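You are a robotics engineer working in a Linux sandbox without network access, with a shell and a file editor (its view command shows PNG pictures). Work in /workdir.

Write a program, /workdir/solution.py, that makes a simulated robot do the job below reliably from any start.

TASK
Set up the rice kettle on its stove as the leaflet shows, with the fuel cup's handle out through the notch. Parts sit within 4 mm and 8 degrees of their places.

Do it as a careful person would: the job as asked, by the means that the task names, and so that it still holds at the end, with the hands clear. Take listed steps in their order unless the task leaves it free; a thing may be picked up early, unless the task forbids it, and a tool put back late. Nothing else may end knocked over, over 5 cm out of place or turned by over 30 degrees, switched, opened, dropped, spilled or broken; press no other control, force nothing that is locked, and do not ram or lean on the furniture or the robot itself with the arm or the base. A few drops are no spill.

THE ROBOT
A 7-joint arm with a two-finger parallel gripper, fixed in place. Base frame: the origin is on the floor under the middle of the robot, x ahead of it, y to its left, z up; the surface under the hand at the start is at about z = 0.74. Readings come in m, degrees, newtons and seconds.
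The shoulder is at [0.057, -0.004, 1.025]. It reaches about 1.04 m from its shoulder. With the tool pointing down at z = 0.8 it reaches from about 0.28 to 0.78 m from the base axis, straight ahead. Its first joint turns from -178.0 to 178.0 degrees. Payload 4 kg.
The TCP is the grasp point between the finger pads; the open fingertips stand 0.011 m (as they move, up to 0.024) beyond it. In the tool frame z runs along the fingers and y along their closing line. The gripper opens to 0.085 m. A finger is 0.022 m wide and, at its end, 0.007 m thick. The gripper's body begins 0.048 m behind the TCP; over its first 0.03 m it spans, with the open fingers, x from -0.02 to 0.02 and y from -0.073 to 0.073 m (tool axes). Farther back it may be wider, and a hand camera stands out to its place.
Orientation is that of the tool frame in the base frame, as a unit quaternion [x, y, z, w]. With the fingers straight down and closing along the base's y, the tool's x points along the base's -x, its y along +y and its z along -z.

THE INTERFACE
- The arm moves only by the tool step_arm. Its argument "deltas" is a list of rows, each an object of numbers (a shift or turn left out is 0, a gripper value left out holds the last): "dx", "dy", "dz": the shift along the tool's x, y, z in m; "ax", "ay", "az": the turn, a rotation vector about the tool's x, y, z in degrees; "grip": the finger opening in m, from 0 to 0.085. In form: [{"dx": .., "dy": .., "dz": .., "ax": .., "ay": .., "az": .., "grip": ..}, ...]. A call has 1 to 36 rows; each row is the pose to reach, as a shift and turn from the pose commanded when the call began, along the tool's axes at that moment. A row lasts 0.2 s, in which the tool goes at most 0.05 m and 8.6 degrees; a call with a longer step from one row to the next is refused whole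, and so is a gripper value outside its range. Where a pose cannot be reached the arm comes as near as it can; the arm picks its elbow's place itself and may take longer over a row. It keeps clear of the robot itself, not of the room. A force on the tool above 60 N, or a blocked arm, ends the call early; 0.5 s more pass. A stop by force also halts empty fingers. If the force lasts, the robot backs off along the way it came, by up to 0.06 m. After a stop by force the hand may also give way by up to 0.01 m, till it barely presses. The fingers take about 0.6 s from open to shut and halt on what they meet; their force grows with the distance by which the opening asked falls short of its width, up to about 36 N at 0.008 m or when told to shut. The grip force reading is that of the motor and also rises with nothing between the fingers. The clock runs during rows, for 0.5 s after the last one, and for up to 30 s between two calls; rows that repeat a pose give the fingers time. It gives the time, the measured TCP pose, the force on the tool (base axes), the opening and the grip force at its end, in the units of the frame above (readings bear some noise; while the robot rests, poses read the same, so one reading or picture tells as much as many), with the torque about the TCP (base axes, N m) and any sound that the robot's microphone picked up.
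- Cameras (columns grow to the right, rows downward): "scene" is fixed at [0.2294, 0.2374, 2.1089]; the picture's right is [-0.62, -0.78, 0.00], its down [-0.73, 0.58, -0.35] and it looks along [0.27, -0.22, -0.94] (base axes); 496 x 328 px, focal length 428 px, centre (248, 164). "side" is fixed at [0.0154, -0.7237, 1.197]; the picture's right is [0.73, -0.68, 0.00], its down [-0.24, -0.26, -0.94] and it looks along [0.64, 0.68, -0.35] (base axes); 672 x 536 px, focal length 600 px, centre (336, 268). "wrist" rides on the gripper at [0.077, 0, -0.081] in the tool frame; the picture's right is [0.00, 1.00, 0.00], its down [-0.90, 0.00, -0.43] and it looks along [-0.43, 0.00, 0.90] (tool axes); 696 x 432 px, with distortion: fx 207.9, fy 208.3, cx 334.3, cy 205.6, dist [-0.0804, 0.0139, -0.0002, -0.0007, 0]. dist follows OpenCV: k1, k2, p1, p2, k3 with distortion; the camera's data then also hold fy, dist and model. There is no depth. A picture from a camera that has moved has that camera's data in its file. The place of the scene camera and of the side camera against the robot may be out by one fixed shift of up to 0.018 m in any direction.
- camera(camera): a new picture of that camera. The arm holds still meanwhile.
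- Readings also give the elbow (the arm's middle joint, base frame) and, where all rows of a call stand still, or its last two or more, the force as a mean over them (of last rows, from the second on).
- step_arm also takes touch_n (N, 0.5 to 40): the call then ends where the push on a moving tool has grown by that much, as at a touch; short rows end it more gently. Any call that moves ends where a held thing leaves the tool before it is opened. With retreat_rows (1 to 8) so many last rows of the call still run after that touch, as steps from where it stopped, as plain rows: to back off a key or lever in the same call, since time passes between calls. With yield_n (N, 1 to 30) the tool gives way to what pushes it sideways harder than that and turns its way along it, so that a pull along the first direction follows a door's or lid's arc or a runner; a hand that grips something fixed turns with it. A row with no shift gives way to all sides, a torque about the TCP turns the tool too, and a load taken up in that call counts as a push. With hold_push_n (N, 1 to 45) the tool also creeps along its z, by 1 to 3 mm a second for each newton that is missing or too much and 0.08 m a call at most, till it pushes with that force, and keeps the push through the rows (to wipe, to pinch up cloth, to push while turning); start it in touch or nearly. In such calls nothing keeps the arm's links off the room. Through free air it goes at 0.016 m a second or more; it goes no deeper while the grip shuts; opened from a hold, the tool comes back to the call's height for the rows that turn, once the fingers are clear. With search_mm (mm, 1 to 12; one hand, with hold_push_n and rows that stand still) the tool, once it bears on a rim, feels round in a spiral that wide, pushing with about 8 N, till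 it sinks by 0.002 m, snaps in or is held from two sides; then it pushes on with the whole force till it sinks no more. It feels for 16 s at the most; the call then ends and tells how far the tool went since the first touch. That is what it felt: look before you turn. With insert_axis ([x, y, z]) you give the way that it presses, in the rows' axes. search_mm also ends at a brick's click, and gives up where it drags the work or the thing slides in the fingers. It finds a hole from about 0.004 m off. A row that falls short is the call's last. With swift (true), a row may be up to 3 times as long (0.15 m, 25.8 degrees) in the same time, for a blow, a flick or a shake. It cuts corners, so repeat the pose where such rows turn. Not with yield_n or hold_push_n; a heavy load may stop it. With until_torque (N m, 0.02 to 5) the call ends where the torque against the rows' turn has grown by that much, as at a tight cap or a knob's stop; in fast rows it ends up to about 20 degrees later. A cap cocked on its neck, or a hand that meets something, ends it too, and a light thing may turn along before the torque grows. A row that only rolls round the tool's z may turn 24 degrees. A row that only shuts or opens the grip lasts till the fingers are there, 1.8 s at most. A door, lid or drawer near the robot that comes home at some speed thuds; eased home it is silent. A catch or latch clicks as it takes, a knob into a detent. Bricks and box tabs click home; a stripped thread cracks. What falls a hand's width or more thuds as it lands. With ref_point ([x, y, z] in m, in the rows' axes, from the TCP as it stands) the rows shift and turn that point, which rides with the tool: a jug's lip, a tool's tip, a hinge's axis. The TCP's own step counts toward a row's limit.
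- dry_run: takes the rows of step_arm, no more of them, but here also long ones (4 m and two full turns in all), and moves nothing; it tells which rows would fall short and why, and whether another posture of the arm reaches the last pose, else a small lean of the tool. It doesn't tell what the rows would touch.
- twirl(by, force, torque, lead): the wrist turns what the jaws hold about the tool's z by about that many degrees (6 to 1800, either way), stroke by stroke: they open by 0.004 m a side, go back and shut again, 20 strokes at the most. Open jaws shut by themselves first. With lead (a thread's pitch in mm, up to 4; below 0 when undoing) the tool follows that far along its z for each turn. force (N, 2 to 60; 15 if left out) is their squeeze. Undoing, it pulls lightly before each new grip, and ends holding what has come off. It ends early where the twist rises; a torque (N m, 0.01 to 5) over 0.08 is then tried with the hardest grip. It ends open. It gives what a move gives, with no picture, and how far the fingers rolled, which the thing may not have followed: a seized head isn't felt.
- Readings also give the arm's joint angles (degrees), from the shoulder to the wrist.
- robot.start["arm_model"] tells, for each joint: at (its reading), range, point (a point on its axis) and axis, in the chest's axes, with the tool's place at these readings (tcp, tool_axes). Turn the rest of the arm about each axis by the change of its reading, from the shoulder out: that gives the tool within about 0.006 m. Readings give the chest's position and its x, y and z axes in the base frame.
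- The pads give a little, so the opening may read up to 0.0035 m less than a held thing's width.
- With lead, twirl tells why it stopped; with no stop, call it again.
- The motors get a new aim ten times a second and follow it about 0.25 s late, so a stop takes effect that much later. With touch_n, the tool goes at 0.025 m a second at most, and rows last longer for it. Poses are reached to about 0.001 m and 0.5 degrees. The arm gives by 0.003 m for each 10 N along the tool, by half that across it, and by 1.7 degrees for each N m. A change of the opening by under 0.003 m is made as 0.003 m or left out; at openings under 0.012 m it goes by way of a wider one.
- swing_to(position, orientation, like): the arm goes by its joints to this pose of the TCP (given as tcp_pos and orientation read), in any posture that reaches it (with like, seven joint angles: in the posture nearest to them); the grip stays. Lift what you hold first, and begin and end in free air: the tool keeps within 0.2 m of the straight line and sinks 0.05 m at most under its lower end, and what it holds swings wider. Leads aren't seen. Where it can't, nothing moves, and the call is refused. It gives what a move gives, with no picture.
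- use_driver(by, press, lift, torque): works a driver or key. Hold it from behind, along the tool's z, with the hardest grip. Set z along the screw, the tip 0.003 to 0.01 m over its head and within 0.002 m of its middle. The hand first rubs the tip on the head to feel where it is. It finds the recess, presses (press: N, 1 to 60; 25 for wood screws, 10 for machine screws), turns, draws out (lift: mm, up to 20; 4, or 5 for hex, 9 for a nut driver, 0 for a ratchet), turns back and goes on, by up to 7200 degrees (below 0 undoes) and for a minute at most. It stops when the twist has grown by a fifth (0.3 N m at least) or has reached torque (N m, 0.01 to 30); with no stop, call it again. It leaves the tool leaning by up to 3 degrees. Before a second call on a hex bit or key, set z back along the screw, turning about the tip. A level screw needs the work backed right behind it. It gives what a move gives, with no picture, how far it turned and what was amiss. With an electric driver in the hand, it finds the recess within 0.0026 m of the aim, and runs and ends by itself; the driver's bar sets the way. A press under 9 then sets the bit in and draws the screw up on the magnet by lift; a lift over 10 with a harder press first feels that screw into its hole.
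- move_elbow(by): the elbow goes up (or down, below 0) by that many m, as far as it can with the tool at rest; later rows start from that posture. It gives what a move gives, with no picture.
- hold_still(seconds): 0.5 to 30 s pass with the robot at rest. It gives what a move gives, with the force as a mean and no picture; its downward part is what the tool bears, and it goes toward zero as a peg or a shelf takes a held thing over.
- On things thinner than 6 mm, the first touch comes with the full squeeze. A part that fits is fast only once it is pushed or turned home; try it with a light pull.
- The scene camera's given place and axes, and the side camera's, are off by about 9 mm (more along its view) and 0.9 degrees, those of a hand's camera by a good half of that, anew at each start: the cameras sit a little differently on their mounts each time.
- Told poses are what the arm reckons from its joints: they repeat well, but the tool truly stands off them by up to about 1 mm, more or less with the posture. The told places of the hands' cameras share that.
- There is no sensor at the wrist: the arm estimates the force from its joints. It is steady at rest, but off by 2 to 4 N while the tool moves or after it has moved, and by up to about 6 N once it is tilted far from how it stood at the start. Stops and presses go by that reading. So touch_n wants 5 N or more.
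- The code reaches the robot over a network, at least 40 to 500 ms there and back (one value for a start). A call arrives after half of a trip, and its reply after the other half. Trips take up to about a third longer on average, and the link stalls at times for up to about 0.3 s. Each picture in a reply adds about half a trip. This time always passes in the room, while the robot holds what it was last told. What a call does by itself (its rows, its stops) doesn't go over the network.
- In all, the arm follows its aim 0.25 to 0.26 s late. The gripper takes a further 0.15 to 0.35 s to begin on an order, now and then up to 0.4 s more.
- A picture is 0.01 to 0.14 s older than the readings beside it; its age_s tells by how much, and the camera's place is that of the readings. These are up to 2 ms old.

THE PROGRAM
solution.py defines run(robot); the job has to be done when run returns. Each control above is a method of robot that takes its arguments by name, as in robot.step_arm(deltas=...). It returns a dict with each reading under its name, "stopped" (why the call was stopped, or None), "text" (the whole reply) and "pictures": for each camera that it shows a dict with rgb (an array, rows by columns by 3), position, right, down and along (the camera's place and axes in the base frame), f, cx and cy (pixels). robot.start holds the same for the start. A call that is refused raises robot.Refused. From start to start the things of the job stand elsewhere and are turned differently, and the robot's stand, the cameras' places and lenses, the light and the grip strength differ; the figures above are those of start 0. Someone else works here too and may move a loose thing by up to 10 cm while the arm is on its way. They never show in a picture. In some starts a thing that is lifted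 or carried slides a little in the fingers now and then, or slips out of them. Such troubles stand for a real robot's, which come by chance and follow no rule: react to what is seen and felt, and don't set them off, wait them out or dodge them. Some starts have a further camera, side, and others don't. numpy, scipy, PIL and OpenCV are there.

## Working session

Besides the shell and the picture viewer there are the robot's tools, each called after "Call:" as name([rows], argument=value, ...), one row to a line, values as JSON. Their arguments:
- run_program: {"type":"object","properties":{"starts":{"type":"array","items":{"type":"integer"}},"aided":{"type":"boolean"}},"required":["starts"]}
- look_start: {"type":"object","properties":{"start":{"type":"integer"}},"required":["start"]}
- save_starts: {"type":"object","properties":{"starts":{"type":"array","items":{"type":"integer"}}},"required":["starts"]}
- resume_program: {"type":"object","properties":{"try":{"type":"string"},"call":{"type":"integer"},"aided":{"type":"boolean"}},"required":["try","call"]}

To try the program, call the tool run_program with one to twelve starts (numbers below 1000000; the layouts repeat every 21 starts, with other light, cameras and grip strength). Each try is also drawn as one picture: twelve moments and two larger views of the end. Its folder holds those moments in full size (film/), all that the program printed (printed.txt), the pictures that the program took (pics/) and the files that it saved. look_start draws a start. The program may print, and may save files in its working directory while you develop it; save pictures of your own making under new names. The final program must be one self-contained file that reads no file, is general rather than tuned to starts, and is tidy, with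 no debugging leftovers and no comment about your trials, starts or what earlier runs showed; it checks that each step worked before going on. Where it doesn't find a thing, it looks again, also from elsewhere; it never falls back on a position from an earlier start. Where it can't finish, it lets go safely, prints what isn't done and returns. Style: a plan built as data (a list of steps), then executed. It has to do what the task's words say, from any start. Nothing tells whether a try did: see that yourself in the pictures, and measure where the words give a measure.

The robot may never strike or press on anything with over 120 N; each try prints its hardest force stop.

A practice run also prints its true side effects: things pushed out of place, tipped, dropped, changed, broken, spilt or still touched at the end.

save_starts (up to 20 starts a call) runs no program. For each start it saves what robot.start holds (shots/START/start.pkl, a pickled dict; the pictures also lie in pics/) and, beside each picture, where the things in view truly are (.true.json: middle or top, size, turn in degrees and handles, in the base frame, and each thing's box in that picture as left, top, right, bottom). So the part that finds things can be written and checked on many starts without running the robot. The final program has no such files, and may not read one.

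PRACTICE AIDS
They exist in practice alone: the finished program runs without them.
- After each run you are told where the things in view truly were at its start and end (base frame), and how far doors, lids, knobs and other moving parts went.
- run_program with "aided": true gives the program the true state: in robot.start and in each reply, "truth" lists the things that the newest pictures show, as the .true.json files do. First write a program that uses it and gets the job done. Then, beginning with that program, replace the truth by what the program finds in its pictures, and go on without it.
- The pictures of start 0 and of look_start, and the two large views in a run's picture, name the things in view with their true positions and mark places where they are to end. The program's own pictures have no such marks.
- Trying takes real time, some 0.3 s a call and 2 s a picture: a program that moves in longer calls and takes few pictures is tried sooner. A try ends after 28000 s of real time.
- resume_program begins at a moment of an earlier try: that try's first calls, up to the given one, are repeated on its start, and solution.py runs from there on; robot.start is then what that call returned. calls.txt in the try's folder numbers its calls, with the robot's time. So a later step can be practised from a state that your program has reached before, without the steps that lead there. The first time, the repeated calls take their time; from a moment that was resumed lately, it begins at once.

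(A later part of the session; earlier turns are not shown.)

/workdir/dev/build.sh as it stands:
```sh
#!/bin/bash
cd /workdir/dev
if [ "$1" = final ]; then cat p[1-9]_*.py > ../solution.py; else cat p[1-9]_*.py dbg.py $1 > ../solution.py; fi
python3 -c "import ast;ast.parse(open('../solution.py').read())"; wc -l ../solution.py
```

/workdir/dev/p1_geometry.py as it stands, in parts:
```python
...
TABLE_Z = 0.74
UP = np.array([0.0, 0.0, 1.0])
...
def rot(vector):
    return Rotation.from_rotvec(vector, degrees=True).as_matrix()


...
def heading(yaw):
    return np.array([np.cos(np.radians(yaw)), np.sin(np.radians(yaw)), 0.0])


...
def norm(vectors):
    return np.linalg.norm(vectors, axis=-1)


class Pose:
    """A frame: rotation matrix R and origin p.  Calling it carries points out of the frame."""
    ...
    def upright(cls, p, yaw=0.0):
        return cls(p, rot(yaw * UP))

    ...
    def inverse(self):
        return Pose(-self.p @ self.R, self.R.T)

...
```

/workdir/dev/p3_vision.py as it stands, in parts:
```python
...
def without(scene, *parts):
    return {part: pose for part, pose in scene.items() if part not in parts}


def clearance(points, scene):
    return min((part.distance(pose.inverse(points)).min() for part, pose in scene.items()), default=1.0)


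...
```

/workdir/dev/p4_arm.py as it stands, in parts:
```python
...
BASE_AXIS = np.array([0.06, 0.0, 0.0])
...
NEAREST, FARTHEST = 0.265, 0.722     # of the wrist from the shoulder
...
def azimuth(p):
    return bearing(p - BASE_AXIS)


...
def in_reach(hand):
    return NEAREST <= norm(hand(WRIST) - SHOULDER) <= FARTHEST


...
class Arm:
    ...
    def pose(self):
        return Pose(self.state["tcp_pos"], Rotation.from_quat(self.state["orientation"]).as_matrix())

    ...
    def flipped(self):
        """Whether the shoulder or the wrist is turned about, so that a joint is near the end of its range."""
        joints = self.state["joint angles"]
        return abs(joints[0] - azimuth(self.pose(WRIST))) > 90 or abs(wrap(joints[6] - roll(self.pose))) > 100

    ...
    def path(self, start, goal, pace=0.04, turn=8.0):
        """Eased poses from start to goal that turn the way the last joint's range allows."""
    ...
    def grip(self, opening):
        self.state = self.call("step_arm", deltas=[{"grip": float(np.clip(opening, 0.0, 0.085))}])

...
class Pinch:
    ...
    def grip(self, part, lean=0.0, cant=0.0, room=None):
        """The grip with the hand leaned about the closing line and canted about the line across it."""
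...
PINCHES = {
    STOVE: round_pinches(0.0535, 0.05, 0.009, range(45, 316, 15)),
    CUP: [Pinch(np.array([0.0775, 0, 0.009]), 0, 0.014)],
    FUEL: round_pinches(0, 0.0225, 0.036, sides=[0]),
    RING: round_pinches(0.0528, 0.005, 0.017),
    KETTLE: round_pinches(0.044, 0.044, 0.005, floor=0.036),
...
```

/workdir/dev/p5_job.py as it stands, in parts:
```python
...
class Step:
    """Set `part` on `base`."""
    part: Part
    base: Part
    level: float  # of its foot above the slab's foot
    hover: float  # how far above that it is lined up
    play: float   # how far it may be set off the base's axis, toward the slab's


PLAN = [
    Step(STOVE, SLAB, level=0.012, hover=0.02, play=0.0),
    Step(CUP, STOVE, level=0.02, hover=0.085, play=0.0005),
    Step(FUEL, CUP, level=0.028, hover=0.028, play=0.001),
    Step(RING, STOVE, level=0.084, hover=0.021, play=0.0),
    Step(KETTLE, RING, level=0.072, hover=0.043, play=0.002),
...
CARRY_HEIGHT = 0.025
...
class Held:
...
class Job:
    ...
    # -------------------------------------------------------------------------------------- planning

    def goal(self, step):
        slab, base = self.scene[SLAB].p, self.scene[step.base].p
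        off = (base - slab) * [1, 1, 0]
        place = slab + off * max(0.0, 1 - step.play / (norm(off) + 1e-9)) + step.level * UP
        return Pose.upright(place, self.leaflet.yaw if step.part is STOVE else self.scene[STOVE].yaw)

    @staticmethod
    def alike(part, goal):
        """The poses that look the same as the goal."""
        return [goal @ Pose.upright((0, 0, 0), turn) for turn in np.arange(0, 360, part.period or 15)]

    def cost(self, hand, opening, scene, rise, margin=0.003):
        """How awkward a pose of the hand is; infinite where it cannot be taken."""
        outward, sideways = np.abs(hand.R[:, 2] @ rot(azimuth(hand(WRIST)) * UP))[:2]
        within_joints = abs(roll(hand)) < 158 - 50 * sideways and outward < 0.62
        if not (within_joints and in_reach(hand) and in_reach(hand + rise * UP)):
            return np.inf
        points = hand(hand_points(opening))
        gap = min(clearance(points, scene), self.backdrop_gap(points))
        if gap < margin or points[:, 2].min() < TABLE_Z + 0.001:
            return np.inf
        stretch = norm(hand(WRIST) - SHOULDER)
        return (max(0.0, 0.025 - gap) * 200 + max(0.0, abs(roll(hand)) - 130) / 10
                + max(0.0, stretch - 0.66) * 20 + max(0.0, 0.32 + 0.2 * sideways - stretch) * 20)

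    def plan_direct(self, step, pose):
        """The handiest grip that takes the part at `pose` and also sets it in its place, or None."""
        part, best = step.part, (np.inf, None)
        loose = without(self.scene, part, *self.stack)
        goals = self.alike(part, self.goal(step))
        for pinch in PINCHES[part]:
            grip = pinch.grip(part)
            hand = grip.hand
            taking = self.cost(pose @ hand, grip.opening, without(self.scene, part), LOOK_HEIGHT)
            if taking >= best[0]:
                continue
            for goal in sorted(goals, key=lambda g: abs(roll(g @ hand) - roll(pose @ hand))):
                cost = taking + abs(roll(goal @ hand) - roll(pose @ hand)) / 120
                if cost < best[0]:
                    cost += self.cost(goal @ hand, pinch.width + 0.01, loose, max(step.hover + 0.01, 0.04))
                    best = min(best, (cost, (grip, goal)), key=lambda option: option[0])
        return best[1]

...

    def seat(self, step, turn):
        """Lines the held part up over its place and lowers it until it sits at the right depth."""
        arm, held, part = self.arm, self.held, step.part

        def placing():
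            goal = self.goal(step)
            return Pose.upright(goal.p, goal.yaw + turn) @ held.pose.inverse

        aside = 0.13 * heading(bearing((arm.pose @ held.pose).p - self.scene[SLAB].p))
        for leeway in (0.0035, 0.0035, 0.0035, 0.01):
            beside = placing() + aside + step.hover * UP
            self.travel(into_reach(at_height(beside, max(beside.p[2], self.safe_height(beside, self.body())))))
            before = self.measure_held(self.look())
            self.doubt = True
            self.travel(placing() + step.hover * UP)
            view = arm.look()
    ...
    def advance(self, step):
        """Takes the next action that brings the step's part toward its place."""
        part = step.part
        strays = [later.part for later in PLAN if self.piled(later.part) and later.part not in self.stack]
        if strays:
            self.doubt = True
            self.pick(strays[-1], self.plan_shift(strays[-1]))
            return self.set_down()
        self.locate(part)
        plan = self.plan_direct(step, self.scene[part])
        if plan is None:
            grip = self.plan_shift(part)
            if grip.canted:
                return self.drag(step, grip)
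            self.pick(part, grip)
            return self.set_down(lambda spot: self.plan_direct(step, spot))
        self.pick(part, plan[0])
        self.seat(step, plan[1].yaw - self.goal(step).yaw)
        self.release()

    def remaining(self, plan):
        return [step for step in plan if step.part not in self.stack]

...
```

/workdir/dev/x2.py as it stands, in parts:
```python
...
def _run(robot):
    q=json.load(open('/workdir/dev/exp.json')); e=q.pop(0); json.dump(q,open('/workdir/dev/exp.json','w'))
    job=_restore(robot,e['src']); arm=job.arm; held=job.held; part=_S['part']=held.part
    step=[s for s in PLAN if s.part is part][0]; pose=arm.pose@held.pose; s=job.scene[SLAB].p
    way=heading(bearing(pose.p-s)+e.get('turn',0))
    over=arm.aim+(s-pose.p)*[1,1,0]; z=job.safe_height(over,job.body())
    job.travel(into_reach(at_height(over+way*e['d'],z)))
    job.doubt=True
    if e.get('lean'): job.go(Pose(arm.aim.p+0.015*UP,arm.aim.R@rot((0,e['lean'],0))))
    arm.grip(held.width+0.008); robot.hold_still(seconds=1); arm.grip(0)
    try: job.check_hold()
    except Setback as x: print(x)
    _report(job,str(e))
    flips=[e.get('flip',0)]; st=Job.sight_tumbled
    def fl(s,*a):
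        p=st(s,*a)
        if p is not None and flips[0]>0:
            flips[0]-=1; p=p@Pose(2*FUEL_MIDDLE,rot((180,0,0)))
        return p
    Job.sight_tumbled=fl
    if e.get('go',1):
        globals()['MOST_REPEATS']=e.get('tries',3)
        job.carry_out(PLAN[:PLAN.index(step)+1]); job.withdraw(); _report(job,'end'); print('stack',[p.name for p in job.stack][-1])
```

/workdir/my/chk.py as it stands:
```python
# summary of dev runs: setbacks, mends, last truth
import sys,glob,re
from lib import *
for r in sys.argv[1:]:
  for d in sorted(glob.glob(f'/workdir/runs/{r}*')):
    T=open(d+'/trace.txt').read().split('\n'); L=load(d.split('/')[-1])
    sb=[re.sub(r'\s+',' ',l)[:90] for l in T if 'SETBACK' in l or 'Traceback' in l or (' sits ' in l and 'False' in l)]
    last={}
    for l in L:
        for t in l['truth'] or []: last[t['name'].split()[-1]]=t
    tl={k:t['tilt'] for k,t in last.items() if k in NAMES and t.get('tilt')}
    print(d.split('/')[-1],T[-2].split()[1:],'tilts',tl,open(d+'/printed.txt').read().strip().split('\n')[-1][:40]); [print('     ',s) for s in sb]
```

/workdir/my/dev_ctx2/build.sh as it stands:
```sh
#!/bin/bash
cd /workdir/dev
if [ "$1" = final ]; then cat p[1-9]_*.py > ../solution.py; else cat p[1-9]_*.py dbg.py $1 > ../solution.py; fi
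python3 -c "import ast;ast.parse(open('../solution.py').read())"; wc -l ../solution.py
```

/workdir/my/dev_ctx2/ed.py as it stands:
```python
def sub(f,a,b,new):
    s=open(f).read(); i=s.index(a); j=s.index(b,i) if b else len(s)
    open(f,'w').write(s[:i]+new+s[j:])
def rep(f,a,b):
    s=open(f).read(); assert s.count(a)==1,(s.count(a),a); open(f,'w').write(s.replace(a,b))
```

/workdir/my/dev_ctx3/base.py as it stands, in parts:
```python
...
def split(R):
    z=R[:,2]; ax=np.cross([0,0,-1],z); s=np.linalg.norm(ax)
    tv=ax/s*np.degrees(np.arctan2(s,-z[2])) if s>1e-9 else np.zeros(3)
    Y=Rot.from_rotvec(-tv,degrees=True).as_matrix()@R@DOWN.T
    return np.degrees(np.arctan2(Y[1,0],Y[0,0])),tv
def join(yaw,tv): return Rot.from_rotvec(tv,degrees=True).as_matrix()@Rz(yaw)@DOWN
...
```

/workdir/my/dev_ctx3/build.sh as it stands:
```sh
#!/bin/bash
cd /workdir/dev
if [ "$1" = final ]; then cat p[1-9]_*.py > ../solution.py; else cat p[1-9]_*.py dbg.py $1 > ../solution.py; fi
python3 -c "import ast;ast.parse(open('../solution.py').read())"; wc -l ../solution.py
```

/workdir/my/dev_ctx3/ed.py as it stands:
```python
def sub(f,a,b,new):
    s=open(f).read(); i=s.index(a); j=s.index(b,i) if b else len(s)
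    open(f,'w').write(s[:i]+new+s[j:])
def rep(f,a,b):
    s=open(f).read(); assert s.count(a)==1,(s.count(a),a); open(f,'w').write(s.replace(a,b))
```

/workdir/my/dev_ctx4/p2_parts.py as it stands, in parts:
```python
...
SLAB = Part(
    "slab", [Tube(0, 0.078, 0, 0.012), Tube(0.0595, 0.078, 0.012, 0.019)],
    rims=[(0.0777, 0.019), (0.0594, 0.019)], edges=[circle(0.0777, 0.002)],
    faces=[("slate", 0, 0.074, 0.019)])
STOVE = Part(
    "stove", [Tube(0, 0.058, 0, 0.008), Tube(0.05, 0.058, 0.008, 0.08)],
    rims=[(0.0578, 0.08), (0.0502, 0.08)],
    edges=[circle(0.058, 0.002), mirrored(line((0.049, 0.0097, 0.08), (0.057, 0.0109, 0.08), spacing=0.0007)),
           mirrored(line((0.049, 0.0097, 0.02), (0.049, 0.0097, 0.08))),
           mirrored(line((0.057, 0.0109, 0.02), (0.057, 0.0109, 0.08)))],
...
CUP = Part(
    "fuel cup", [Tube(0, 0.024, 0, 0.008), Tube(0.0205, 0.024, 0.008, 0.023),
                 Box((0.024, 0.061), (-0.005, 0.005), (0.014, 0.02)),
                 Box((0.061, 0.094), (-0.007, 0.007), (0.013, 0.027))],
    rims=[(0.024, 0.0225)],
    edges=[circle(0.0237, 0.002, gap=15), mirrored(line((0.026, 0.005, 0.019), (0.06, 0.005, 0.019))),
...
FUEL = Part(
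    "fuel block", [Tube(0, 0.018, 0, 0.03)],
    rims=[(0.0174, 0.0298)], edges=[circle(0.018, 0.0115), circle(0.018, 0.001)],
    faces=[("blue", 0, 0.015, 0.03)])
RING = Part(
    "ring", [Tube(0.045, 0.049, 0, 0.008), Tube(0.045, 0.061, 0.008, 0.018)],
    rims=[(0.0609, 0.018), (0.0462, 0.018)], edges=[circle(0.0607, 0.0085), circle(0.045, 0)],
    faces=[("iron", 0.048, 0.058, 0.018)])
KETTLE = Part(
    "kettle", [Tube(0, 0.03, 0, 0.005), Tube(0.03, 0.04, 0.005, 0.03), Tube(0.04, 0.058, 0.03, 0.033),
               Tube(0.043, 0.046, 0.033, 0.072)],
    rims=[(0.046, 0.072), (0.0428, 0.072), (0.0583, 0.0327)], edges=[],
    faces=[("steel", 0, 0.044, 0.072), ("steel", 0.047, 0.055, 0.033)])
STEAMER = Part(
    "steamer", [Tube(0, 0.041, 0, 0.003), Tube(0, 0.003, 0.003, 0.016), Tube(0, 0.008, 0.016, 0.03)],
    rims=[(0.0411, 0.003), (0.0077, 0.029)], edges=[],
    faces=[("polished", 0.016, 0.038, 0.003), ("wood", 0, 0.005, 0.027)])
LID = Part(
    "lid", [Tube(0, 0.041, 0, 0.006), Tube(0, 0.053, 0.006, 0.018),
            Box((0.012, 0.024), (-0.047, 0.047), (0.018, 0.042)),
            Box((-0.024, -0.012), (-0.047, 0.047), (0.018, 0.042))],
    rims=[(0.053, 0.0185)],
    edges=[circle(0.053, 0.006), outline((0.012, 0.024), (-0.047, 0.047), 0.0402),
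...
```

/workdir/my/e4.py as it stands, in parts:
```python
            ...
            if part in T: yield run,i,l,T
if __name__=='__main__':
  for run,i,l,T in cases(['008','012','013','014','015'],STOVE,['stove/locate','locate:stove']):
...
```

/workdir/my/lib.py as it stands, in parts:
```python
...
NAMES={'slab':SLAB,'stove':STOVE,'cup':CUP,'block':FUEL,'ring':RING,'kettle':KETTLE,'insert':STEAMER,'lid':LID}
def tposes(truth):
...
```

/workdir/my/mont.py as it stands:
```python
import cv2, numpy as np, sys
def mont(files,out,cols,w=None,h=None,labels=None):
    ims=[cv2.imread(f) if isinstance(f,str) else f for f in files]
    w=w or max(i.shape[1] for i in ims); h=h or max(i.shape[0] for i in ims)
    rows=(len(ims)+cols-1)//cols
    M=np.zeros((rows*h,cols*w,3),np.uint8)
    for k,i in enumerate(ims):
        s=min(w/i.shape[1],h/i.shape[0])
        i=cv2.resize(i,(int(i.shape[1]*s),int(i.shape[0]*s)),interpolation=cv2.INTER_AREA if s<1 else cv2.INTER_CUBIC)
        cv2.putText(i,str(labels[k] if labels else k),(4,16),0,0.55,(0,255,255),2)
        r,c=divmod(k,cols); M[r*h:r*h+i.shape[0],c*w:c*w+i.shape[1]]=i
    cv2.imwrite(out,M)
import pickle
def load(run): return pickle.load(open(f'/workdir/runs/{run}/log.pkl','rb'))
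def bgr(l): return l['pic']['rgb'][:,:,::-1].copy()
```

```bash
cd /workdir/my; python3 chk.py 040; grep -n -B8 -A8 "SETBACK" ../runs/040_start48/trace.txt | cut -c1-190; echo; grep -n -B8 -A8 "SETBACK.*ring" ../runs/040_start58/trace.txt | cut -c1-190
```

```text
040_start46 ['429s', 'cpu', '37'] tilts {} The rice kettle is set up.
040_start47 ['439s', 'cpu', '44'] tilts {} The rice kettle is set up.
      189 360s SETBACK seat the lid slipped out of the fingers
040_start48 ['413s', 'cpu', '34'] tilts {} The rice kettle is set up.
       79 152s SETBACK pick the fingers did not close on the fuel block
040_start49 ['394s', 'cpu', '35'] tilts {} The rice kettle is set up.
040_start50 ['415s', 'cpu', '36'] tilts {} The rice kettle is set up.
040_start51 ['422s', 'cpu', '35'] tilts {} The rice kettle is set up.
040_start52 ['484s', 'cpu', '45'] tilts {} The rice kettle is set up.
       75 151s SETBACK seat the fuel cup slipped out of the fingers
040_start54 ['416s', 'cpu', '35'] tilts {} The rice kettle is set up.
040_start55 ['371s', 'cpu', '34'] tilts {} The rice kettle is set up.
040_start56 ['464s', 'cpu', '34'] tilts {} The rice kettle is set up.
040_start57 ['391s', 'cpu', '33'] tilts {} The rice kettle is set up.
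040_start58 ['462s', 'cpu', '43'] tilts {} The rice kettle is set up.
      101 196s SETBACK pick the fingers met something on the way to the ring
      166 312s SETBACK set_down the steamer slipped out of the fingers
      183 340s SETBACK seat the steamer slipped out of the fingers
46- 68   133s   pic 20 inspect
47- 70   135s   pic 21 inspect
48- 70   135s stack True [ 0.16 -0.03 -0.01]  err [-0.6 -0.4 -0. ] -0.1
49- 70   135s sits fuel cup True [0.3 0.3 0. ] tilt 0.0 turn 0.5 q0.57 s0.67  err [-0.2 -0.2 -0. ] 0.4
50- 72   140s   pic 22 advance:fuel block/locate
51- 72   140s locate fuel block [0.5953 -0.3374 0.7400 y1.6 t0.0] err [-0.7  0.6 -0. ] q0.78 s0.56
52- 75   146s   pic 23 advance:fuel block/pick
53- 75   146s refresh True fuel block [0.5956 -0.3377 0.7400 y1.6 t0.0] err [-0.4  0.3 -0. ] q0.70 s0.67
54: 79   152s SETBACK pick the fingers did not close on the fuel block
55- 81   156s   pic 24 advance:fuel block/locate
56- 83   158s   pic 25 advance:fuel block/locate
57- 83   158s locate fuel block [0.6346 -0.2716 0.7400 y0.2 t0.0] err [-1.4  0.4 -0. ] q0.75 s0.57
58- 87   166s   pic 26 advance:fuel block/pick
59- 87   166s refresh True fuel block [0.6350 -0.2717 0.7400 y0.2 t0.0] err [-1.   0.3 -0. ] q0.66 s0.70
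60- 92   174s   pic 27 advance:fuel block/pick
61- 92   174s held [ 1.2 -0.4 -0.8] [ 0.1  2.4 -0. ] q0.55 w 0.0355  err [-1.3 -0.5  1. ]
62- 92   174s pick fuel block J [-17, 57, 19, 59, -18, 66, -114] lean 0

64- 93   180s   pic 28 inspect
65- 93   180s stack True [ 0.07 -0.24 -0.  ]  err [ 0.5 -0.2 -0.2] 0.0
66- 93   180s sits fuel block True [ 0.1 -0.4  0. ] tilt 0.0 turn 0.0 q0.80 s0.56  err [ 0.3 -0.1 -0.2]
67- 96   187s   pic 29 advance:ring/locate
68- 96   187s locate ring [0.5494 0.1437 0.7400 y-3.9 t0.0] err [-0.6 -0.3  0. ] q0.74 s0.71
69- 99   192s   pic 30 advance:ring/pick
70- 99   192s refresh True ring [0.5492 0.1439 0.7400 y-3.9 t0.0] err [-0.8 -0.1  0. ] q0.74 s0.63
71-101   196s   # stopped in row 5: the force on the tool changed by as much as was asked; the commanded pose now lies on the row's line, as far along as the tool got [0.5787, 0.1882, 0.7805
72:101   196s SETBACK pick the fingers met something on the way to the ring
73-104   202s   pic 31 advance:ring/locate
74-107   206s   pic 32 advance:ring/locate
75-107   206s locate ring [0.5992 0.1176 0.7400 y-0.2 t0.0] err [ 0.2 -0.4  0. ] q0.75 s0.71
76-110   211s   pic 33 advance:ring/pick
77-110   211s refresh True ring [0.5989 0.1178 0.7400 y-0.2 t0.0] err [-0.1 -0.2 -0. ] q0.73 s0.63
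78-115   219s   pic 34 advance:ring/pick
79-115   219s held [0.  0.4 0.1] [-0.6 -0.1  0. ] q0.81 w 0.0176  err [ 0.1 -0.6  1.4]
80-115   219s pick ring J [2, 50, -9, 78, 9, 53, 17] lean 0
```

```bash
cd /workdir/my; ls; ls ../shots | tr '\n' ' '; cat > lay.py <<'E'
from lib import *
import os
D={}
for d in sorted(glob.glob('/workdir/runs/0[0-9][0-9]_start*')):
    s=int(d.split('start')[-1])%21
    if s in D or not os.path.exists(d+'/log.pkl'): continue
    try: L=load(d.split('/')[-1])
    except Exception: continue
    if len(L)<8 or 'survey' not in L[0].get('tag',''): continue
    T={}
    for l in L[:8]:
        for t in l['truth'] or []: T.setdefault(t['name'].split()[-1],t)
    if all(k in T for k in NAMES) and 'leaflet' in T: D[s]=T
pickle.dump(D,open('layouts.pkl','wb'))
for s in sorted(D):
    T=D[s]; P=tposes(T.values())
    print(s,'leaf',np.round(T['leaflet']['centre'][:2],2),round(T['leaflet']['yaw']),' '.join(f"{k}({P[p].p[0]:.2f},{P[p].p[1]:.2f})" for k,p in NAMES.items()))
E
python3 lay.py
```

```text
a.png
a1.py
a2.py
a3.py
a4.py
a5.py
b.png
b1.py
calls.py
chk.py
dev_ctx2
dev_ctx3
dev_ctx4
e1.py
e2.py
e3.py
e4.py
e5.py
e6.py
e7.py
he0.pkl
he1.pkl
leaf0.png
lib.py
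m1.py
m2.py
m3.py
m4.py
m5.py
m6.py
meas.py
mont.py
mounts.pkl
moved.py
o.png
parts0.png
sc1.png
sc2.png
sh.py
slides.py
t1.py
t2.sh
tr.sh
v5.py
wr1.png
0 1 10 11 12 13 14 15 16 17 18 19 2 3 4 5 6 7 8 9 0 leaf [ 0.95 -0.06] -89 slab(0.54,0.01) stove(0.56,0.18) cup(0.58,0.30) block(0.52,-0.26) ring(0.72,0.17) kettle(0.48,-0.16) insert(0.75,-0.40) lid(0.67,-0.20)
1 leaf [ 0.94 -0.04] -93 slab(0.58,0.07) stove(0.49,0.27) cup(0.50,0.46) block(0.43,-0.20) ring(0.73,0.24) kettle(0.55,-0.13) insert(0.71,-0.36) lid(0.75,-0.10)
2 leaf [0.94 0.09] -90 slab(0.58,0.03) stove(0.37,0.27) cup(0.67,0.44) block(0.72,-0.11) ring(0.70,0.27) kettle(0.46,-0.17) insert(0.71,-0.29) lid(0.76,0.08)
4 leaf [1.   0.08] -90 slab(0.73,0.00) stove(0.43,0.04) cup(0.47,0.25) block(0.68,-0.17) ring(0.70,0.24) kettle(0.52,-0.17) insert(0.71,-0.32) lid(0.83,-0.30)
5 leaf [0.95 0.03] -89 slab(0.52,-0.02) stove(0.45,0.18) cup(0.57,0.40) block(0.34,-0.07) ring(0.64,0.18) kettle(0.62,-0.20) insert(0.63,-0.40) lid(0.75,-0.05)
6 leaf [ 0.92 -0.06] -93 slab(0.58,0.00) stove(0.44,0.18) cup(0.50,0.39) block(0.60,-0.34) ring(0.73,0.26) kettle(0.39,-0.21) insert(0.72,-0.33) lid(0.68,-0.16)
7 leaf [0.94 0.12] -90 slab(0.64,0.09) stove(0.39,0.15) cup(0.60,0.41) block(0.58,-0.19) ring(0.74,0.37) kettle(0.60,-0.09) insert(0.53,-0.36) lid(0.75,-0.09)
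8 leaf [0.95 0.07] -91 slab(0.68,0.10) stove(0.45,0.32) cup(0.64,0.46) block(0.74,-0.22) ring(0.68,0.29) kettle(0.49,-0.21) insert(0.41,-0.02) lid(0.63,-0.12)
10 leaf [0.93 0.04] -91 slab(0.54,-0.02) stove(0.50,0.18) cup(0.52,0.36) block(0.70,-0.46) ring(0.75,0.06) kettle(0.54,-0.21) insert(0.61,-0.35) lid(0.79,-0.30)
11 leaf [ 0.95 -0.07] -89 slab(0.52,-0.04) stove(0.34,0.03) cup(0.72,0.18) block(0.78,-0.33) ring(0.74,0.06) kettle(0.47,-0.26) insert(0.58,-0.47) lid(0.74,-0.22)
12 leaf [0.95 0.15] -88 slab(0.63,0.17) stove(0.54,0.36) cup(0.43,0.55) block(0.43,-0.22) ring(0.71,0.44) kettle(0.57,-0.04) insert(0.65,-0.25) lid(0.76,-0.04)
13 leaf [0.93 0.05] -89 slab(0.52,-0.03) stove(0.54,0.18) cup(0.57,0.36) block(0.52,-0.34) ring(0.72,0.09) kettle(0.51,-0.23) insert(0.70,-0.34) lid(0.70,-0.12)
14 leaf [0.96 0.07] -91 slab(0.68,0.07) stove(0.45,0.10) cup(0.61,0.43) block(0.54,-0.34) ring(0.63,0.27) kettle(0.56,-0.18) insert(0.71,-0.35) lid(0.71,-0.17)
15 leaf [0.94 0.15] -90 slab(0.56,0.16) stove(0.44,0.34) cup(0.41,0.47) block(0.54,0.00) ring(0.73,0.41) kettle(0.41,0.03) insert(0.52,-0.21) lid(0.71,-0.10)
16 leaf [0.93 0.02] -92 slab(0.53,-0.04) stove(0.75,0.01) cup(0.64,0.30) block(0.51,-0.39) ring(0.55,0.14) kettle(0.50,-0.25) insert(0.70,-0.43) lid(0.70,-0.23)
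19 leaf [ 0.99 -0.13] -86 slab(0.71,-0.11) stove(0.47,-0.01) cup(0.56,0.14) block(0.74,-0.48) ring(0.73,0.15) kettle(0.51,-0.21) insert(0.54,-0.46) lid(0.71,-0.30)
```

```bash
cd /workdir/my; cat > e8.py <<'E'
# planner coverage on random layouts (no vision, no physics)
import sys,time
from lib import *
class R: start=dict(tcp_pos=[.37,-.27,1.03],orientation=[0,1,0,0],width=.085); 
R.start['joint angles']=[0,20,0,80,0,80,0]
class Fake(Job):
    def locate(s,p): pass
    def reach_for(s,part,grip):
        h=s.scene[part]@grip.hand; s.put(h); s.acts.append(f"{part.name}:{180-h.tilt:.0f}")
    def put(s,h): s.arm.state=dict(s.arm.state,tcp_pos=h.p,orientation=Rotation.from_matrix(h.R).as_quat()); s.arm.aim=h
    def pick(s,part,grip):
        s.reach_for(part,grip); s.held=Held(part,s.arm.pose.inverse@s.scene.pop(part),grip.width); s.put(s.arm.aim+CARRY_HEIGHT*UP)
    def go(s,goal,*a,**k): s.put(goal)
    def travel(s,goal,*a,**k): s.put(goal)
    def check_hold(s): pass
    def release(s): s.scene[s.held.part],s.held=s.arm.pose@s.held.pose,None
    def seat(s,step,turn):
        g=s.goal(step); s.put(Pose.upright(g.p,g.yaw+turn)@s.held.pose.inverse); s.stack.append(step.part); s.acts[-1]+='*'
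def layout(rng,wide):
    lx=rng.uniform(.92,1.0+wide); ly=rng.uniform(-.13-wide,.15+wide); yaw=rng.uniform(-4,4)
    F=Pose.upright((lx,ly,TABLE_Z),yaw)
    sc={SLAB:Pose.upright(F((rng.uniform(-.44,-.27),rng.uniform(-.08,.08),0)))}
    for p in (STOVE,CUP,RING,KETTLE,STEAMER,LID,FUEL):
        sg=1 if p in (STOVE,CUP,RING) else -1
        for _ in range(2000):
            q=Pose.upright(F((rng.uniform(-.61,-.17),sg*rng.uniform(0,.48),0)),rng.uniform(0,360))
            c=q(p.skin).mean(0)
            if norm(c[:2])<.895+wide and norm(c[:2])>.34 and clearance(q(p.skin),sc)>0.03: break
        sc[p]=q
    return F@Pose.upright((-0.055,0,0),180),sc
def sim(leaf,sc):
    j=Fake(R); j.leaflet=leaf; j.scene=dict(sc); j.stack=[SLAB]; j.acts=[]
    j.arm.feel_toward=lambda g,*a: j.put(g)
    try:
        for _ in range(16):
            if not j.remaining(PLAN): return None,j
            j.advance(j.remaining(PLAN)[0])
        return 'loop',j
    except Setback as e: return str(e),j
if __name__=='__main__':
    a,b,wide=int(sys.argv[1]),int(sys.argv[2]),float(sys.argv[3]); bad=0
    for s in range(a,b):
        leaf,sc=layout(np.random.default_rng(s),wide); e,j=sim(leaf,sc)
        if e:
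            bad+=1; p=j.remaining(PLAN)[0].part
            print(s,e,'slab',sc[SLAB].p[:2].round(3),round(norm((sc[SLAB].p-BASE_AXIS)[:2]),3),p.name,sc[p].p[:2].round(3),round(norm((sc[p].p-BASE_AXIS)[:2]),3),'leaf',leaf.p[:2].round(2),j.acts[-2:],flush=True)
    print('bad',bad,'of',b-a)
E
grep -h "leaflet \[" ../runs/040_start46/trace.txt ../runs/040_start49/trace.txt| cut -c1-150; (time python3 e8.py 0 40 0.0) 2>&1 | tail -20 & python3 e8.py 100 140 0.02; wait
```

```text
 18    38s mount [-2.28  3.5   2.96] [-0.4  -0.03  0.08] leaflet [0.9050 0.0500 0.7400 y180.0 t0.0]
 20    37s mount [4.63 0.6  4.56] [-0.   -0.31 -0.19] leaflet [0.8525 0.1200 0.7400 y180.0 t0.0]
bad 0 of 40
bad 0 of 40

real	1m8.198s
user	1m7.506s
sys	0m0.048s
```

```bash
cd /workdir/my; sed -i 's/(-0.055,0,0),180/(-0.093,0,0),180/' e8.py; cat > e9.py <<'E'
from e8 import *
for x,y in [(.70,.0),(.735,0),(.745,0),(.755,0),(.77,0),(.79,0),(.72,.17),(.735,.17),(.75,.17),(.735,-.17),(.75,-.17),(.46,0),(.42,0),(.46,.2)]:
    rng=np.random.default_rng(1)
    while True:
        leaf,sc=layout(rng,0)
        s=Pose.upright((x,y,TABLE_Z))
        if clearance(s(SLAB.skin),without(sc,SLAB))>0.03: break
    sc[SLAB]=s; leaf=Pose.upright((max(x+.175,.85),y,TABLE_Z),180)
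    e,j=sim(leaf,sc); print(x,y,round(norm((s.p-BASE_AXIS)[:2]),3),e,j.acts,flush=True)
E
python3 e8.py 0 150 0.0 > o1.txt & python3 e9.py; python3 e8.py 200 300 0.03; wait; cat o1.txt
```

```text
0.7 0.0 0.64 None ['stove:0*', 'fuel cup:0*', 'fuel block:0*', 'ring:0*', 'kettle:24', 'kettle:0*', 'steamer:0*', 'lid:17', 'lid:0*']
0.735 0 0.675 None ['stove:0*', 'fuel cup:0*', 'fuel block:0*', 'ring:0*', 'kettle:24', 'kettle:0*', 'steamer:0*', 'lid:17', 'lid:0*']
0.745 0 0.685 there is no room for the lid ['stove:0*', 'fuel cup:0*', 'fuel block:0*', 'ring:0*', 'kettle:24', 'kettle:0*', 'steamer:0*', 'lid:17']
0.755 0 0.695 there is no room for the steamer ['stove:0*', 'fuel cup:0*', 'fuel block:0*', 'ring:0*', 'kettle:24', 'kettle:0*', 'steamer:0']
0.77 0 0.71 there is no room for the fuel block ['stove:0*', 'fuel cup:0*', 'fuel block:0']
0.79 0 0.73 there is no room for the fuel block ['stove:0*', 'fuel cup:0*', 'fuel block:0']
0.72 0.17 0.682 there is no room for the lid ['stove:0*', 'fuel cup:0*', 'fuel block:0*', 'ring:0*', 'kettle:0*', 'steamer:17', 'steamer:0*', 'lid:0']
0.735 0.17 0.696 there is no room for the steamer ['stove:0*', 'fuel cup:0*', 'fuel block:0*', 'ring:0*', 'kettle:0*', 'steamer:17']
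0.75 0.17 0.711 there is no room for the fuel block ['stove:0*', 'fuel cup:0*', 'fuel block:0']
0.735 -0.17 0.696 there is no room for the steamer ['stove:0*', 'fuel cup:0*', 'fuel block:30', 'fuel block:0*', 'ring:0*', 'kettle:0*', 'steamer:24']
0.75 -0.17 0.711 there is no room for the fuel block ['stove:0*', 'fuel cup:0*', 'fuel block:30']
0.46 0 0.4 None ['stove:0*', 'fuel cup:0*', 'fuel block:30', 'fuel block:0*', 'ring:0*', 'kettle:0*', 'steamer:24', 'steamer:0*', 'lid:0*']
0.42 0 0.36 None ['stove:0*', 'fuel cup:0*', 'fuel block:30', 'fuel block:0*', 'ring:0*', 'kettle:0*', 'steamer:24', 'steamer:0*', 'lid:0*']
0.46 0.2 0.447 None ['stove:10', 'stove:0*', 'fuel cup:0', 'fuel cup:0*', 'fuel block:0*', 'ring:0*', 'kettle:0*', 'steamer:0*', 'lid:0*']
204 no grip reaches the stove slab [0.579 0.031] 0.519 stove [0.79  0.479] 0.874 leaf [0.89 0.11] []
208 no grip reaches the stove slab [0.681 0.154] 0.64 stove [0.779 0.49 ] 0.87 leaf [0.93 0.08] []
211 no grip reaches the stove slab [ 0.638 -0.046] 0.579 stove [0.815 0.421] 0.865 leaf [ 0.88 -0.03] []
215 there is no room for the lid slab [ 0.726 -0.161] 0.685 lid [ 0.656 -0.348] 0.691 leaf [ 0.93 -0.15] ['steamer:0*', 'lid:0']
216 no grip reaches the stove slab [0.683 0.122] 0.635 stove [0.843 0.356] 0.86 leaf [0.93 0.09] []
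220 there is no room for the steamer slab [ 0.736 -0.141] 0.69 steamer [ 0.724 -0.38 ] 0.765 leaf [ 0.93 -0.1 ] ['kettle:0*', 'steamer:17']
257 there is no room for the steamer slab [0.721 0.197] 0.69 steamer [ 0.683 -0.133] 0.637 leaf [0.91 0.13] ['kettle:0*', 'steamer:0']
276 there is no room for the lid slab [ 0.714 -0.188] 0.681 lid [ 0.572 -0.376] 0.636 leaf [ 0.92 -0.14] ['steamer:0*', 'lid:0']
bad 8 of 100
bad 0 of 150
```

```bash
cd /workdir/dev; python3 - <<'E'
from ed import *
f='p5_job.py'
rep(f,'''    play: float   # how far it may be set off the base's axis, toward the slab's

''','''    play: float   # how far it may be set off the base's axis, toward the slab's

    @property
    def rise(self):
        """The way above the seat that the hand has to go straight up and down."""
        return max(self.hover + 0.01, 0.04)

''')
sub(f,'''    @staticmethod
    def alike(''','''    def cost(''','''    def seatings(self, step):
        """The poses that look the same as the goal; tipped toward the robot if the arm does not reach them level."""
        part, goal = step.part, self.goal(step)
        hands = [pinch.grip(part).hand for pinch in PINCHES[part]]
        for tip in (0.0, 2.5, 5.0):
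            attitude = rot(tip * heading(azimuth(goal.p) - 90)) @ goal.R
            place = goal.p + part.radius * np.sin(np.radians(tip)) * UP
            poses = [Pose(place, attitude @ rot(turn * UP)) for turn in np.arange(0, 360, part.period or 15)]
            if any(in_reach(pose @ hand + step.rise * UP) for pose, hand in product(poses, hands)):
                break
        return poses

''')
rep(f,"goals = self.alike(part, self.goal(step))","goals = self.seatings(step)")
rep(f,"loose, max(step.hover + 0.01, 0.04))","loose, step.rise)")
rep(f,'''    def seat(self, step, turn):
        """Lines the held part up over its place and lowers it until it sits at the right depth."""
        arm, held, part = self.arm, self.held, step.part

        def placing():
            goal = self.goal(step)
            return Pose.upright(goal.p, goal.yaw + turn) @ held.pose.inverse
''','''    def seat(self, step, seating):
        """Lines the held part up over its place and lowers it until it sits at the right depth."""
        arm, held, part = self.arm, self.held, step.part
        offset = self.goal(step).inverse @ seating

        def placing():
            return self.goal(step) @ offset @ held.pose.inverse
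''')
rep(f,'''        self.pick(part, plan[0])
        self.seat(step, plan[1].yaw - self.goal(step).yaw)
''','''        grip, seating = plan
        self.pick(part, grip)
        self.seat(step, seating)
''')
rep(f,'''"""The handiest grip that takes the part at `pose` and also sets it in its place, or None."""''','''"""The handiest grip that takes the part at `pose` and also sets it in its place, with its seating; or None."""''')
E
awk 'length>120{print FILENAME":"FNR": "length}' p*.py
cd ../my; python3 - <<'E'
import sys; sys.path.insert(0,'/workdir/dev')
from ed import *
rep('e8.py',"def seat(s,step,turn):\n        g=s.goal(step); s.put(Pose.upright(g.p,g.yaw+turn)@s.held.pose.inverse); s.stack.append(step.part); s.acts[-1]+='*'","def seat(s,step,seating):\n        g=s.goal(step); s.put(Pose.upright(g.p,seating.yaw)@s.held.pose.inverse); s.stack.append(step.part); s.acts[-1]+=f'*{seating.tilt:.1f}'")
E
python3 e9.py | cut -c1-230 & python3 e8.py 200 300 0.03; wait
```

```text
204 no grip reaches the stove slab [0.579 0.031] 0.519 stove [0.79  0.479] 0.874 leaf [0.89 0.11] []
208 no grip reaches the stove slab [0.681 0.154] 0.64 stove [0.779 0.49 ] 0.87 leaf [0.93 0.08] []
211 no grip reaches the stove slab [ 0.638 -0.046] 0.579 stove [0.815 0.421] 0.865 leaf [ 0.88 -0.03] []
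216 no grip reaches the stove slab [0.683 0.122] 0.635 stove [0.843 0.356] 0.86 leaf [0.93 0.09] []
0.7 0.0 0.64 None ['stove:0*0.0', 'fuel cup:0*0.0', 'fuel block:0*0.0', 'ring:0*0.0', 'kettle:24', 'kettle:0*0.0', 'steamer:0*0.0', 'lid:17', 'lid:0*0.0']
0.735 0 0.675 None ['stove:0*0.0', 'fuel cup:0*0.0', 'fuel block:0*0.0', 'ring:0*0.0', 'kettle:24', 'kettle:0*0.0', 'steamer:0*0.0', 'lid:17', 'lid:0*0.0']
0.745 0 0.685 None ['stove:0*0.0', 'fuel cup:0*0.0', 'fuel block:0*0.0', 'ring:0*0.0', 'kettle:24', 'kettle:0*0.0', 'steamer:0*0.0', 'lid:17', 'lid:0*2.5']
0.755 0 0.695 None ['stove:0*0.0', 'fuel cup:0*0.0', 'fuel block:0*0.0', 'ring:0*0.0', 'kettle:24', 'kettle:0*0.0', 'steamer:0*2.5', 'lid:17', 'lid:0*5.0']
0.77 0 0.71 there is no room for the lid ['stove:0*0.0', 'fuel cup:0*0.0', 'fuel block:0*2.5', 'ring:0*0.0', 'kettle:24', 'kettle:0*0.0', 'steamer:0*5.0', 'lid:17']
0.79 0 0.73 there is no room for the steamer ['stove:0*0.0', 'fuel cup:0*0.0', 'fuel block:0*5.0', 'ring:0*0.0', 'kettle:24', 'kettle:0*0.0', 'steamer:0']
0.72 0.17 0.682 None ['stove:0*0.0', 'fuel cup:0*0.0', 'fuel block:0*0.0', 'ring:0*0.0', 'kettle:0*0.0', 'steamer:17', 'steamer:0*0.0', 'lid:0', 'lid:0*2.5']
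0.735 0.17 0.696 None ['stove:0*0.0', 'fuel cup:0*0.0', 'fuel block:0*0.0', 'ring:0*0.0', 'kettle:0*0.0', 'steamer:17', 'steamer:0*2.5', 'lid:0', 'lid:0*5.0']
0.75 0.17 0.711 there is no room for the lid ['stove:0*0.0', 'fuel cup:0*0.0', 'fuel block:0*2.5', 'ring:0*0.0', 'kettle:0*0.0', 'steamer:17', 'steamer:0*5.0', 'lid:0']
0.735 -0.17 0.696 None ['stove:0*0.0', 'fuel cup:0*0.0', 'fuel block:30', 'fuel block:0*0.0', 'ring:0*0.0', 'kettle:0*0.0', 'steamer:24', 'steamer:0*2.5', 'lid:0*5.0']
0.75 -0.17 0.711 there is no room for the lid ['stove:0*0.0', 'fuel cup:0*0.0', 'fuel block:30', 'fuel block:0*2.5', 'ring:0*0.0', 'kettle:0*0.0', 'steamer:24', 'steamer:0*5.0', 'lid:0']
0.46 0 0.4 None ['stove:0*0.0', 'fuel cup:0*0.0', 'fuel block:30', 'fuel block:0*0.0', 'ring:0*0.0', 'kettle:0*0.0', 'steamer:24', 'steamer:0*0.0', 'lid:0*0.0']
0.42 0 0.36 None ['stove:0*0.0', 'fuel cup:0*0.0', 'fuel block:30', 'fuel block:0*0.0', 'ring:0*0.0', 'kettle:0*0.0', 'steamer:24', 'steamer:0*0.0', 'lid:0*0.0']
0.46 0.2 0.447 None ['stove:10', 'stove:0*0.0', 'fuel cup:0', 'fuel cup:0*0.0', 'fuel block:0*0.0', 'ring:0*0.0', 'kettle:0*0.0', 'steamer:0*0.0', 'lid:0*0.0']
bad 4 of 100
```

```bash
cd /workdir/dev; cat > x3.py <<'E'

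# ---- emulate a slab at 0.703 m from the base axis
def _short(name):
    fn=getattr(Job,name)
    def w(self,*a,**k):
        global FARTHEST
        old=FARTHEST
        if name!='release' or norm((self.arm.pose.p-self.scene[SLAB].p)[:2])<0.1:
            r=norm((self.scene[SLAB].p-BASE_AXIS)[:2]); FARTHEST=float(np.hypot(r-0.703+0.679,0.245))
        try:
            res=fn(self,*a,**k)
            if name=='seat': print('tip',a[0].part.name,round(a[1].tilt,1))
            return res
        finally: FARTHEST=old
    setattr(Job,name,w)
for _n in ('seatings','seat','release'): _short(_n)
E
./build.sh x3.py
```

```text
1681 ../solution.py
```

Call:
run_program(starts=[67,61,71,77], aided=true)

```text
start 67: the program ran to its end; ended at 460 s after 248 calls; force stops 1, the hardest at 60 N; side effects: none; picture: runs/041_start67/film.png
truly, at the start (base frame, m): round stove slab middle [0.734, 0.004, 0.749], turned -101.0 degrees; clay stove middle [0.427, 0.035, 0.78], turned -83.0 degrees; iron fuel cup middle [0.447, 0.269, 0.753], turned -130.0 degrees; blue fuel block middle [0.678, -0.174, 0.755], turned 105.0 degrees; iron stove ring middle [0.697, 0.237, 0.749], turned 153.0 degrees; flanged rice kettle middle [0.521, -0.168, 0.776], turned 80.0 degrees; steamer insert middle [0.71, -0.317, 0.755], turned 89.0 degrees; wooden kettle lid middle [0.831, -0.3, 0.761], turned -104.0 degrees
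truly, at the end (base frame, m): round stove slab middle [0.734, 0.004, 0.749], turned -101.0 degrees; clay stove middle [0.734, 0.004, 0.792], turned -89.0 degrees; iron fuel cup middle [0.699, 0.002, 0.773], turned -90.0 degrees; blue fuel block middle [0.734, 0.001, 0.783], turned 108.0 degrees; iron stove ring middle [0.733, 0.003, 0.833], turned 137.0 degrees; flanged rice kettle middle [0.734, 0.004, 0.848], turned 92.0 degrees; steamer insert middle [0.734, 0.004, 0.861], turned 119.0 degrees; wooden kettle lid middle [0.732, 0.003, 0.899], turned -91.0 degrees; leaflet middle [1.0, 0.082, 0.873], turned -90.0 degrees
tip stove 0.0
tip fuel cup 0.0
tip fuel block 0.0
tip ring 0.0
tip kettle 0.0
tip steamer 5.0
Setback: the lid slipped out of the fingers.
tip lid 5.0
The rice kettle is set up.

start 61: the program ran to its end; ended at 438 s after 229 calls; force stops 0; side effects: none; picture: runs/041_start61/film.png
truly, at the start (base frame, m): round stove slab middle [0.708, -0.106, 0.749], turned -4.0 degrees; clay stove middle [0.47, -0.01, 0.78], turned 129.0 degrees; iron fuel cup middle [0.549, 0.175, 0.753], turned -170.0 degrees; blue fuel block middle [0.741, -0.479, 0.755], turned -72.0 degrees; iron stove ring middle [0.734, 0.149, 0.749], turned -120.0 degrees; flanged rice kettle middle [0.507, -0.213, 0.776], turned 87.0 degrees; steamer insert middle [0.541, -0.457, 0.755], turned -83.0 degrees; wooden kettle lid middle [0.707, -0.303, 0.761], turned -134.0 degrees
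truly, at the end (base frame, m): round stove slab middle [0.708, -0.106, 0.749], turned -4.0 degrees; clay stove middle [0.708, -0.106, 0.792], turned -85.0 degrees; iron fuel cup middle [0.673, -0.109, 0.773], turned -86.0 degrees; blue fuel block middle [0.709, -0.106, 0.783], turned -52.0 degrees; iron stove ring middle [0.708, -0.106, 0.833], turned -134.0 degrees; flanged rice kettle middle [0.708, -0.107, 0.848], turned 107.0 degrees; steamer insert middle [0.707, -0.106, 0.861], turned -47.0 degrees; wooden kettle lid middle [0.707, -0.107, 0.899], turned -85.0 degrees; leaflet middle [0.994, -0.128, 0.873], turned -86.0 degrees
tip stove 0.0
tip fuel cup 0.0
tip fuel block 0.0
tip ring 0.0
tip kettle 0.0
tip steamer 5.0
tip lid 5.0
The rice kettle is set up.

start 71: the program ran to its end; ended at 489 s after 265 calls; force stops 0; side effects: none; picture: runs/041_start71/film.png
truly, at the start (base frame, m): round stove slab middle [0.678, 0.099, 0.749], turned -171.0 degrees; clay stove middle [0.45, 0.315, 0.78], turned 85.0 degrees; iron fuel cup middle [0.671, 0.45, 0.753], turned 73.0 degrees; blue fuel block middle [0.737, -0.216, 0.755], turned 62.0 degrees; iron stove ring middle [0.677, 0.29, 0.749], turned -65.0 degrees; flanged rice kettle middle [0.486, -0.207, 0.776], turned -170.0 degrees; steamer insert middle [0.415, -0.023, 0.755], turned 70.0 degrees; wooden kettle lid middle [0.63, -0.117, 0.761], turned 96.0 degrees
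truly, at the end (base frame, m): round stove slab middle [0.678, 0.099, 0.749], turned -171.0 degrees; clay stove middle [0.678, 0.098, 0.792], turned -91.0 degrees; iron fuel cup middle [0.643, 0.099, 0.773], turned -91.0 degrees; blue fuel block middle [0.678, 0.098, 0.783], turned 91.0 degrees; iron stove ring middle [0.679, 0.098, 0.833], turned -83.0 degrees; flanged rice kettle middle [0.678, 0.099, 0.848], turned -139.0 degrees; steamer insert middle [0.677, 0.098, 0.861], turned 88.0 degrees; wooden kettle lid middle [0.677, 0.099, 0.899], turned 89.0 degrees; leaflet middle [0.946, 0.072, 0.873], turned -91.0 degrees
tip stove 0.0
tip fuel cup 0.0
tip fuel block 0.0
tip ring 0.0
tip kettle 0.0
Setback: the steamer slipped out of the fingers.
tip steamer 5.0
tip lid 5.0
The rice kettle is set up.

start 77: the program ran to its end; ended at 454 s after 261 calls; force stops 0; side effects: none; picture: runs/041_start77/film.png
truly, at the start (base frame, m): round stove slab middle [0.681, 0.068, 0.749], turned 1.0 degrees; clay stove middle [0.452, 0.102, 0.78], turned 87.0 degrees; iron fuel cup middle [0.643, 0.434, 0.753], turned 94.0 degrees; blue fuel block middle [0.539, -0.338, 0.755], turned 110.0 degrees; iron stove ring middle [0.629, 0.269, 0.749], turned -110.0 degrees; flanged rice kettle middle [0.562, -0.184, 0.776], turned 105.0 degrees; steamer insert middle [0.713, -0.349, 0.755], turned -179.0 degrees; wooden kettle lid middle [0.708, -0.168, 0.761], turned -5.0 degrees
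truly, at the end (base frame, m): round stove slab middle [0.681, 0.068, 0.749], turned 1.0 degrees; clay stove middle [0.68, 0.067, 0.792], turned -92.0 degrees; iron fuel cup middle [0.646, 0.068, 0.773], turned -92.0 degrees; blue fuel block middle [0.68, 0.068, 0.783], turned 156.0 degrees; iron stove ring middle [0.679, 0.068, 0.833], turned -130.0 degrees; flanged rice kettle middle [0.68, 0.068, 0.848], turned 131.0 degrees; steamer insert middle [0.68, 0.069, 0.861], turned -138.0 degrees; wooden kettle lid middle [0.679, 0.067, 0.899], turned 87.0 degrees; leaflet middle [0.956, 0.073, 0.873], turned -91.0 degrees
tip stove 0.0
tip fuel cup 0.0
tip fuel block 0.0
tip ring 0.0
tip kettle 0.0
Setback: the steamer slipped out of the fingers.
tip steamer 5.0
tip lid 5.0
The rice kettle is set up.
```

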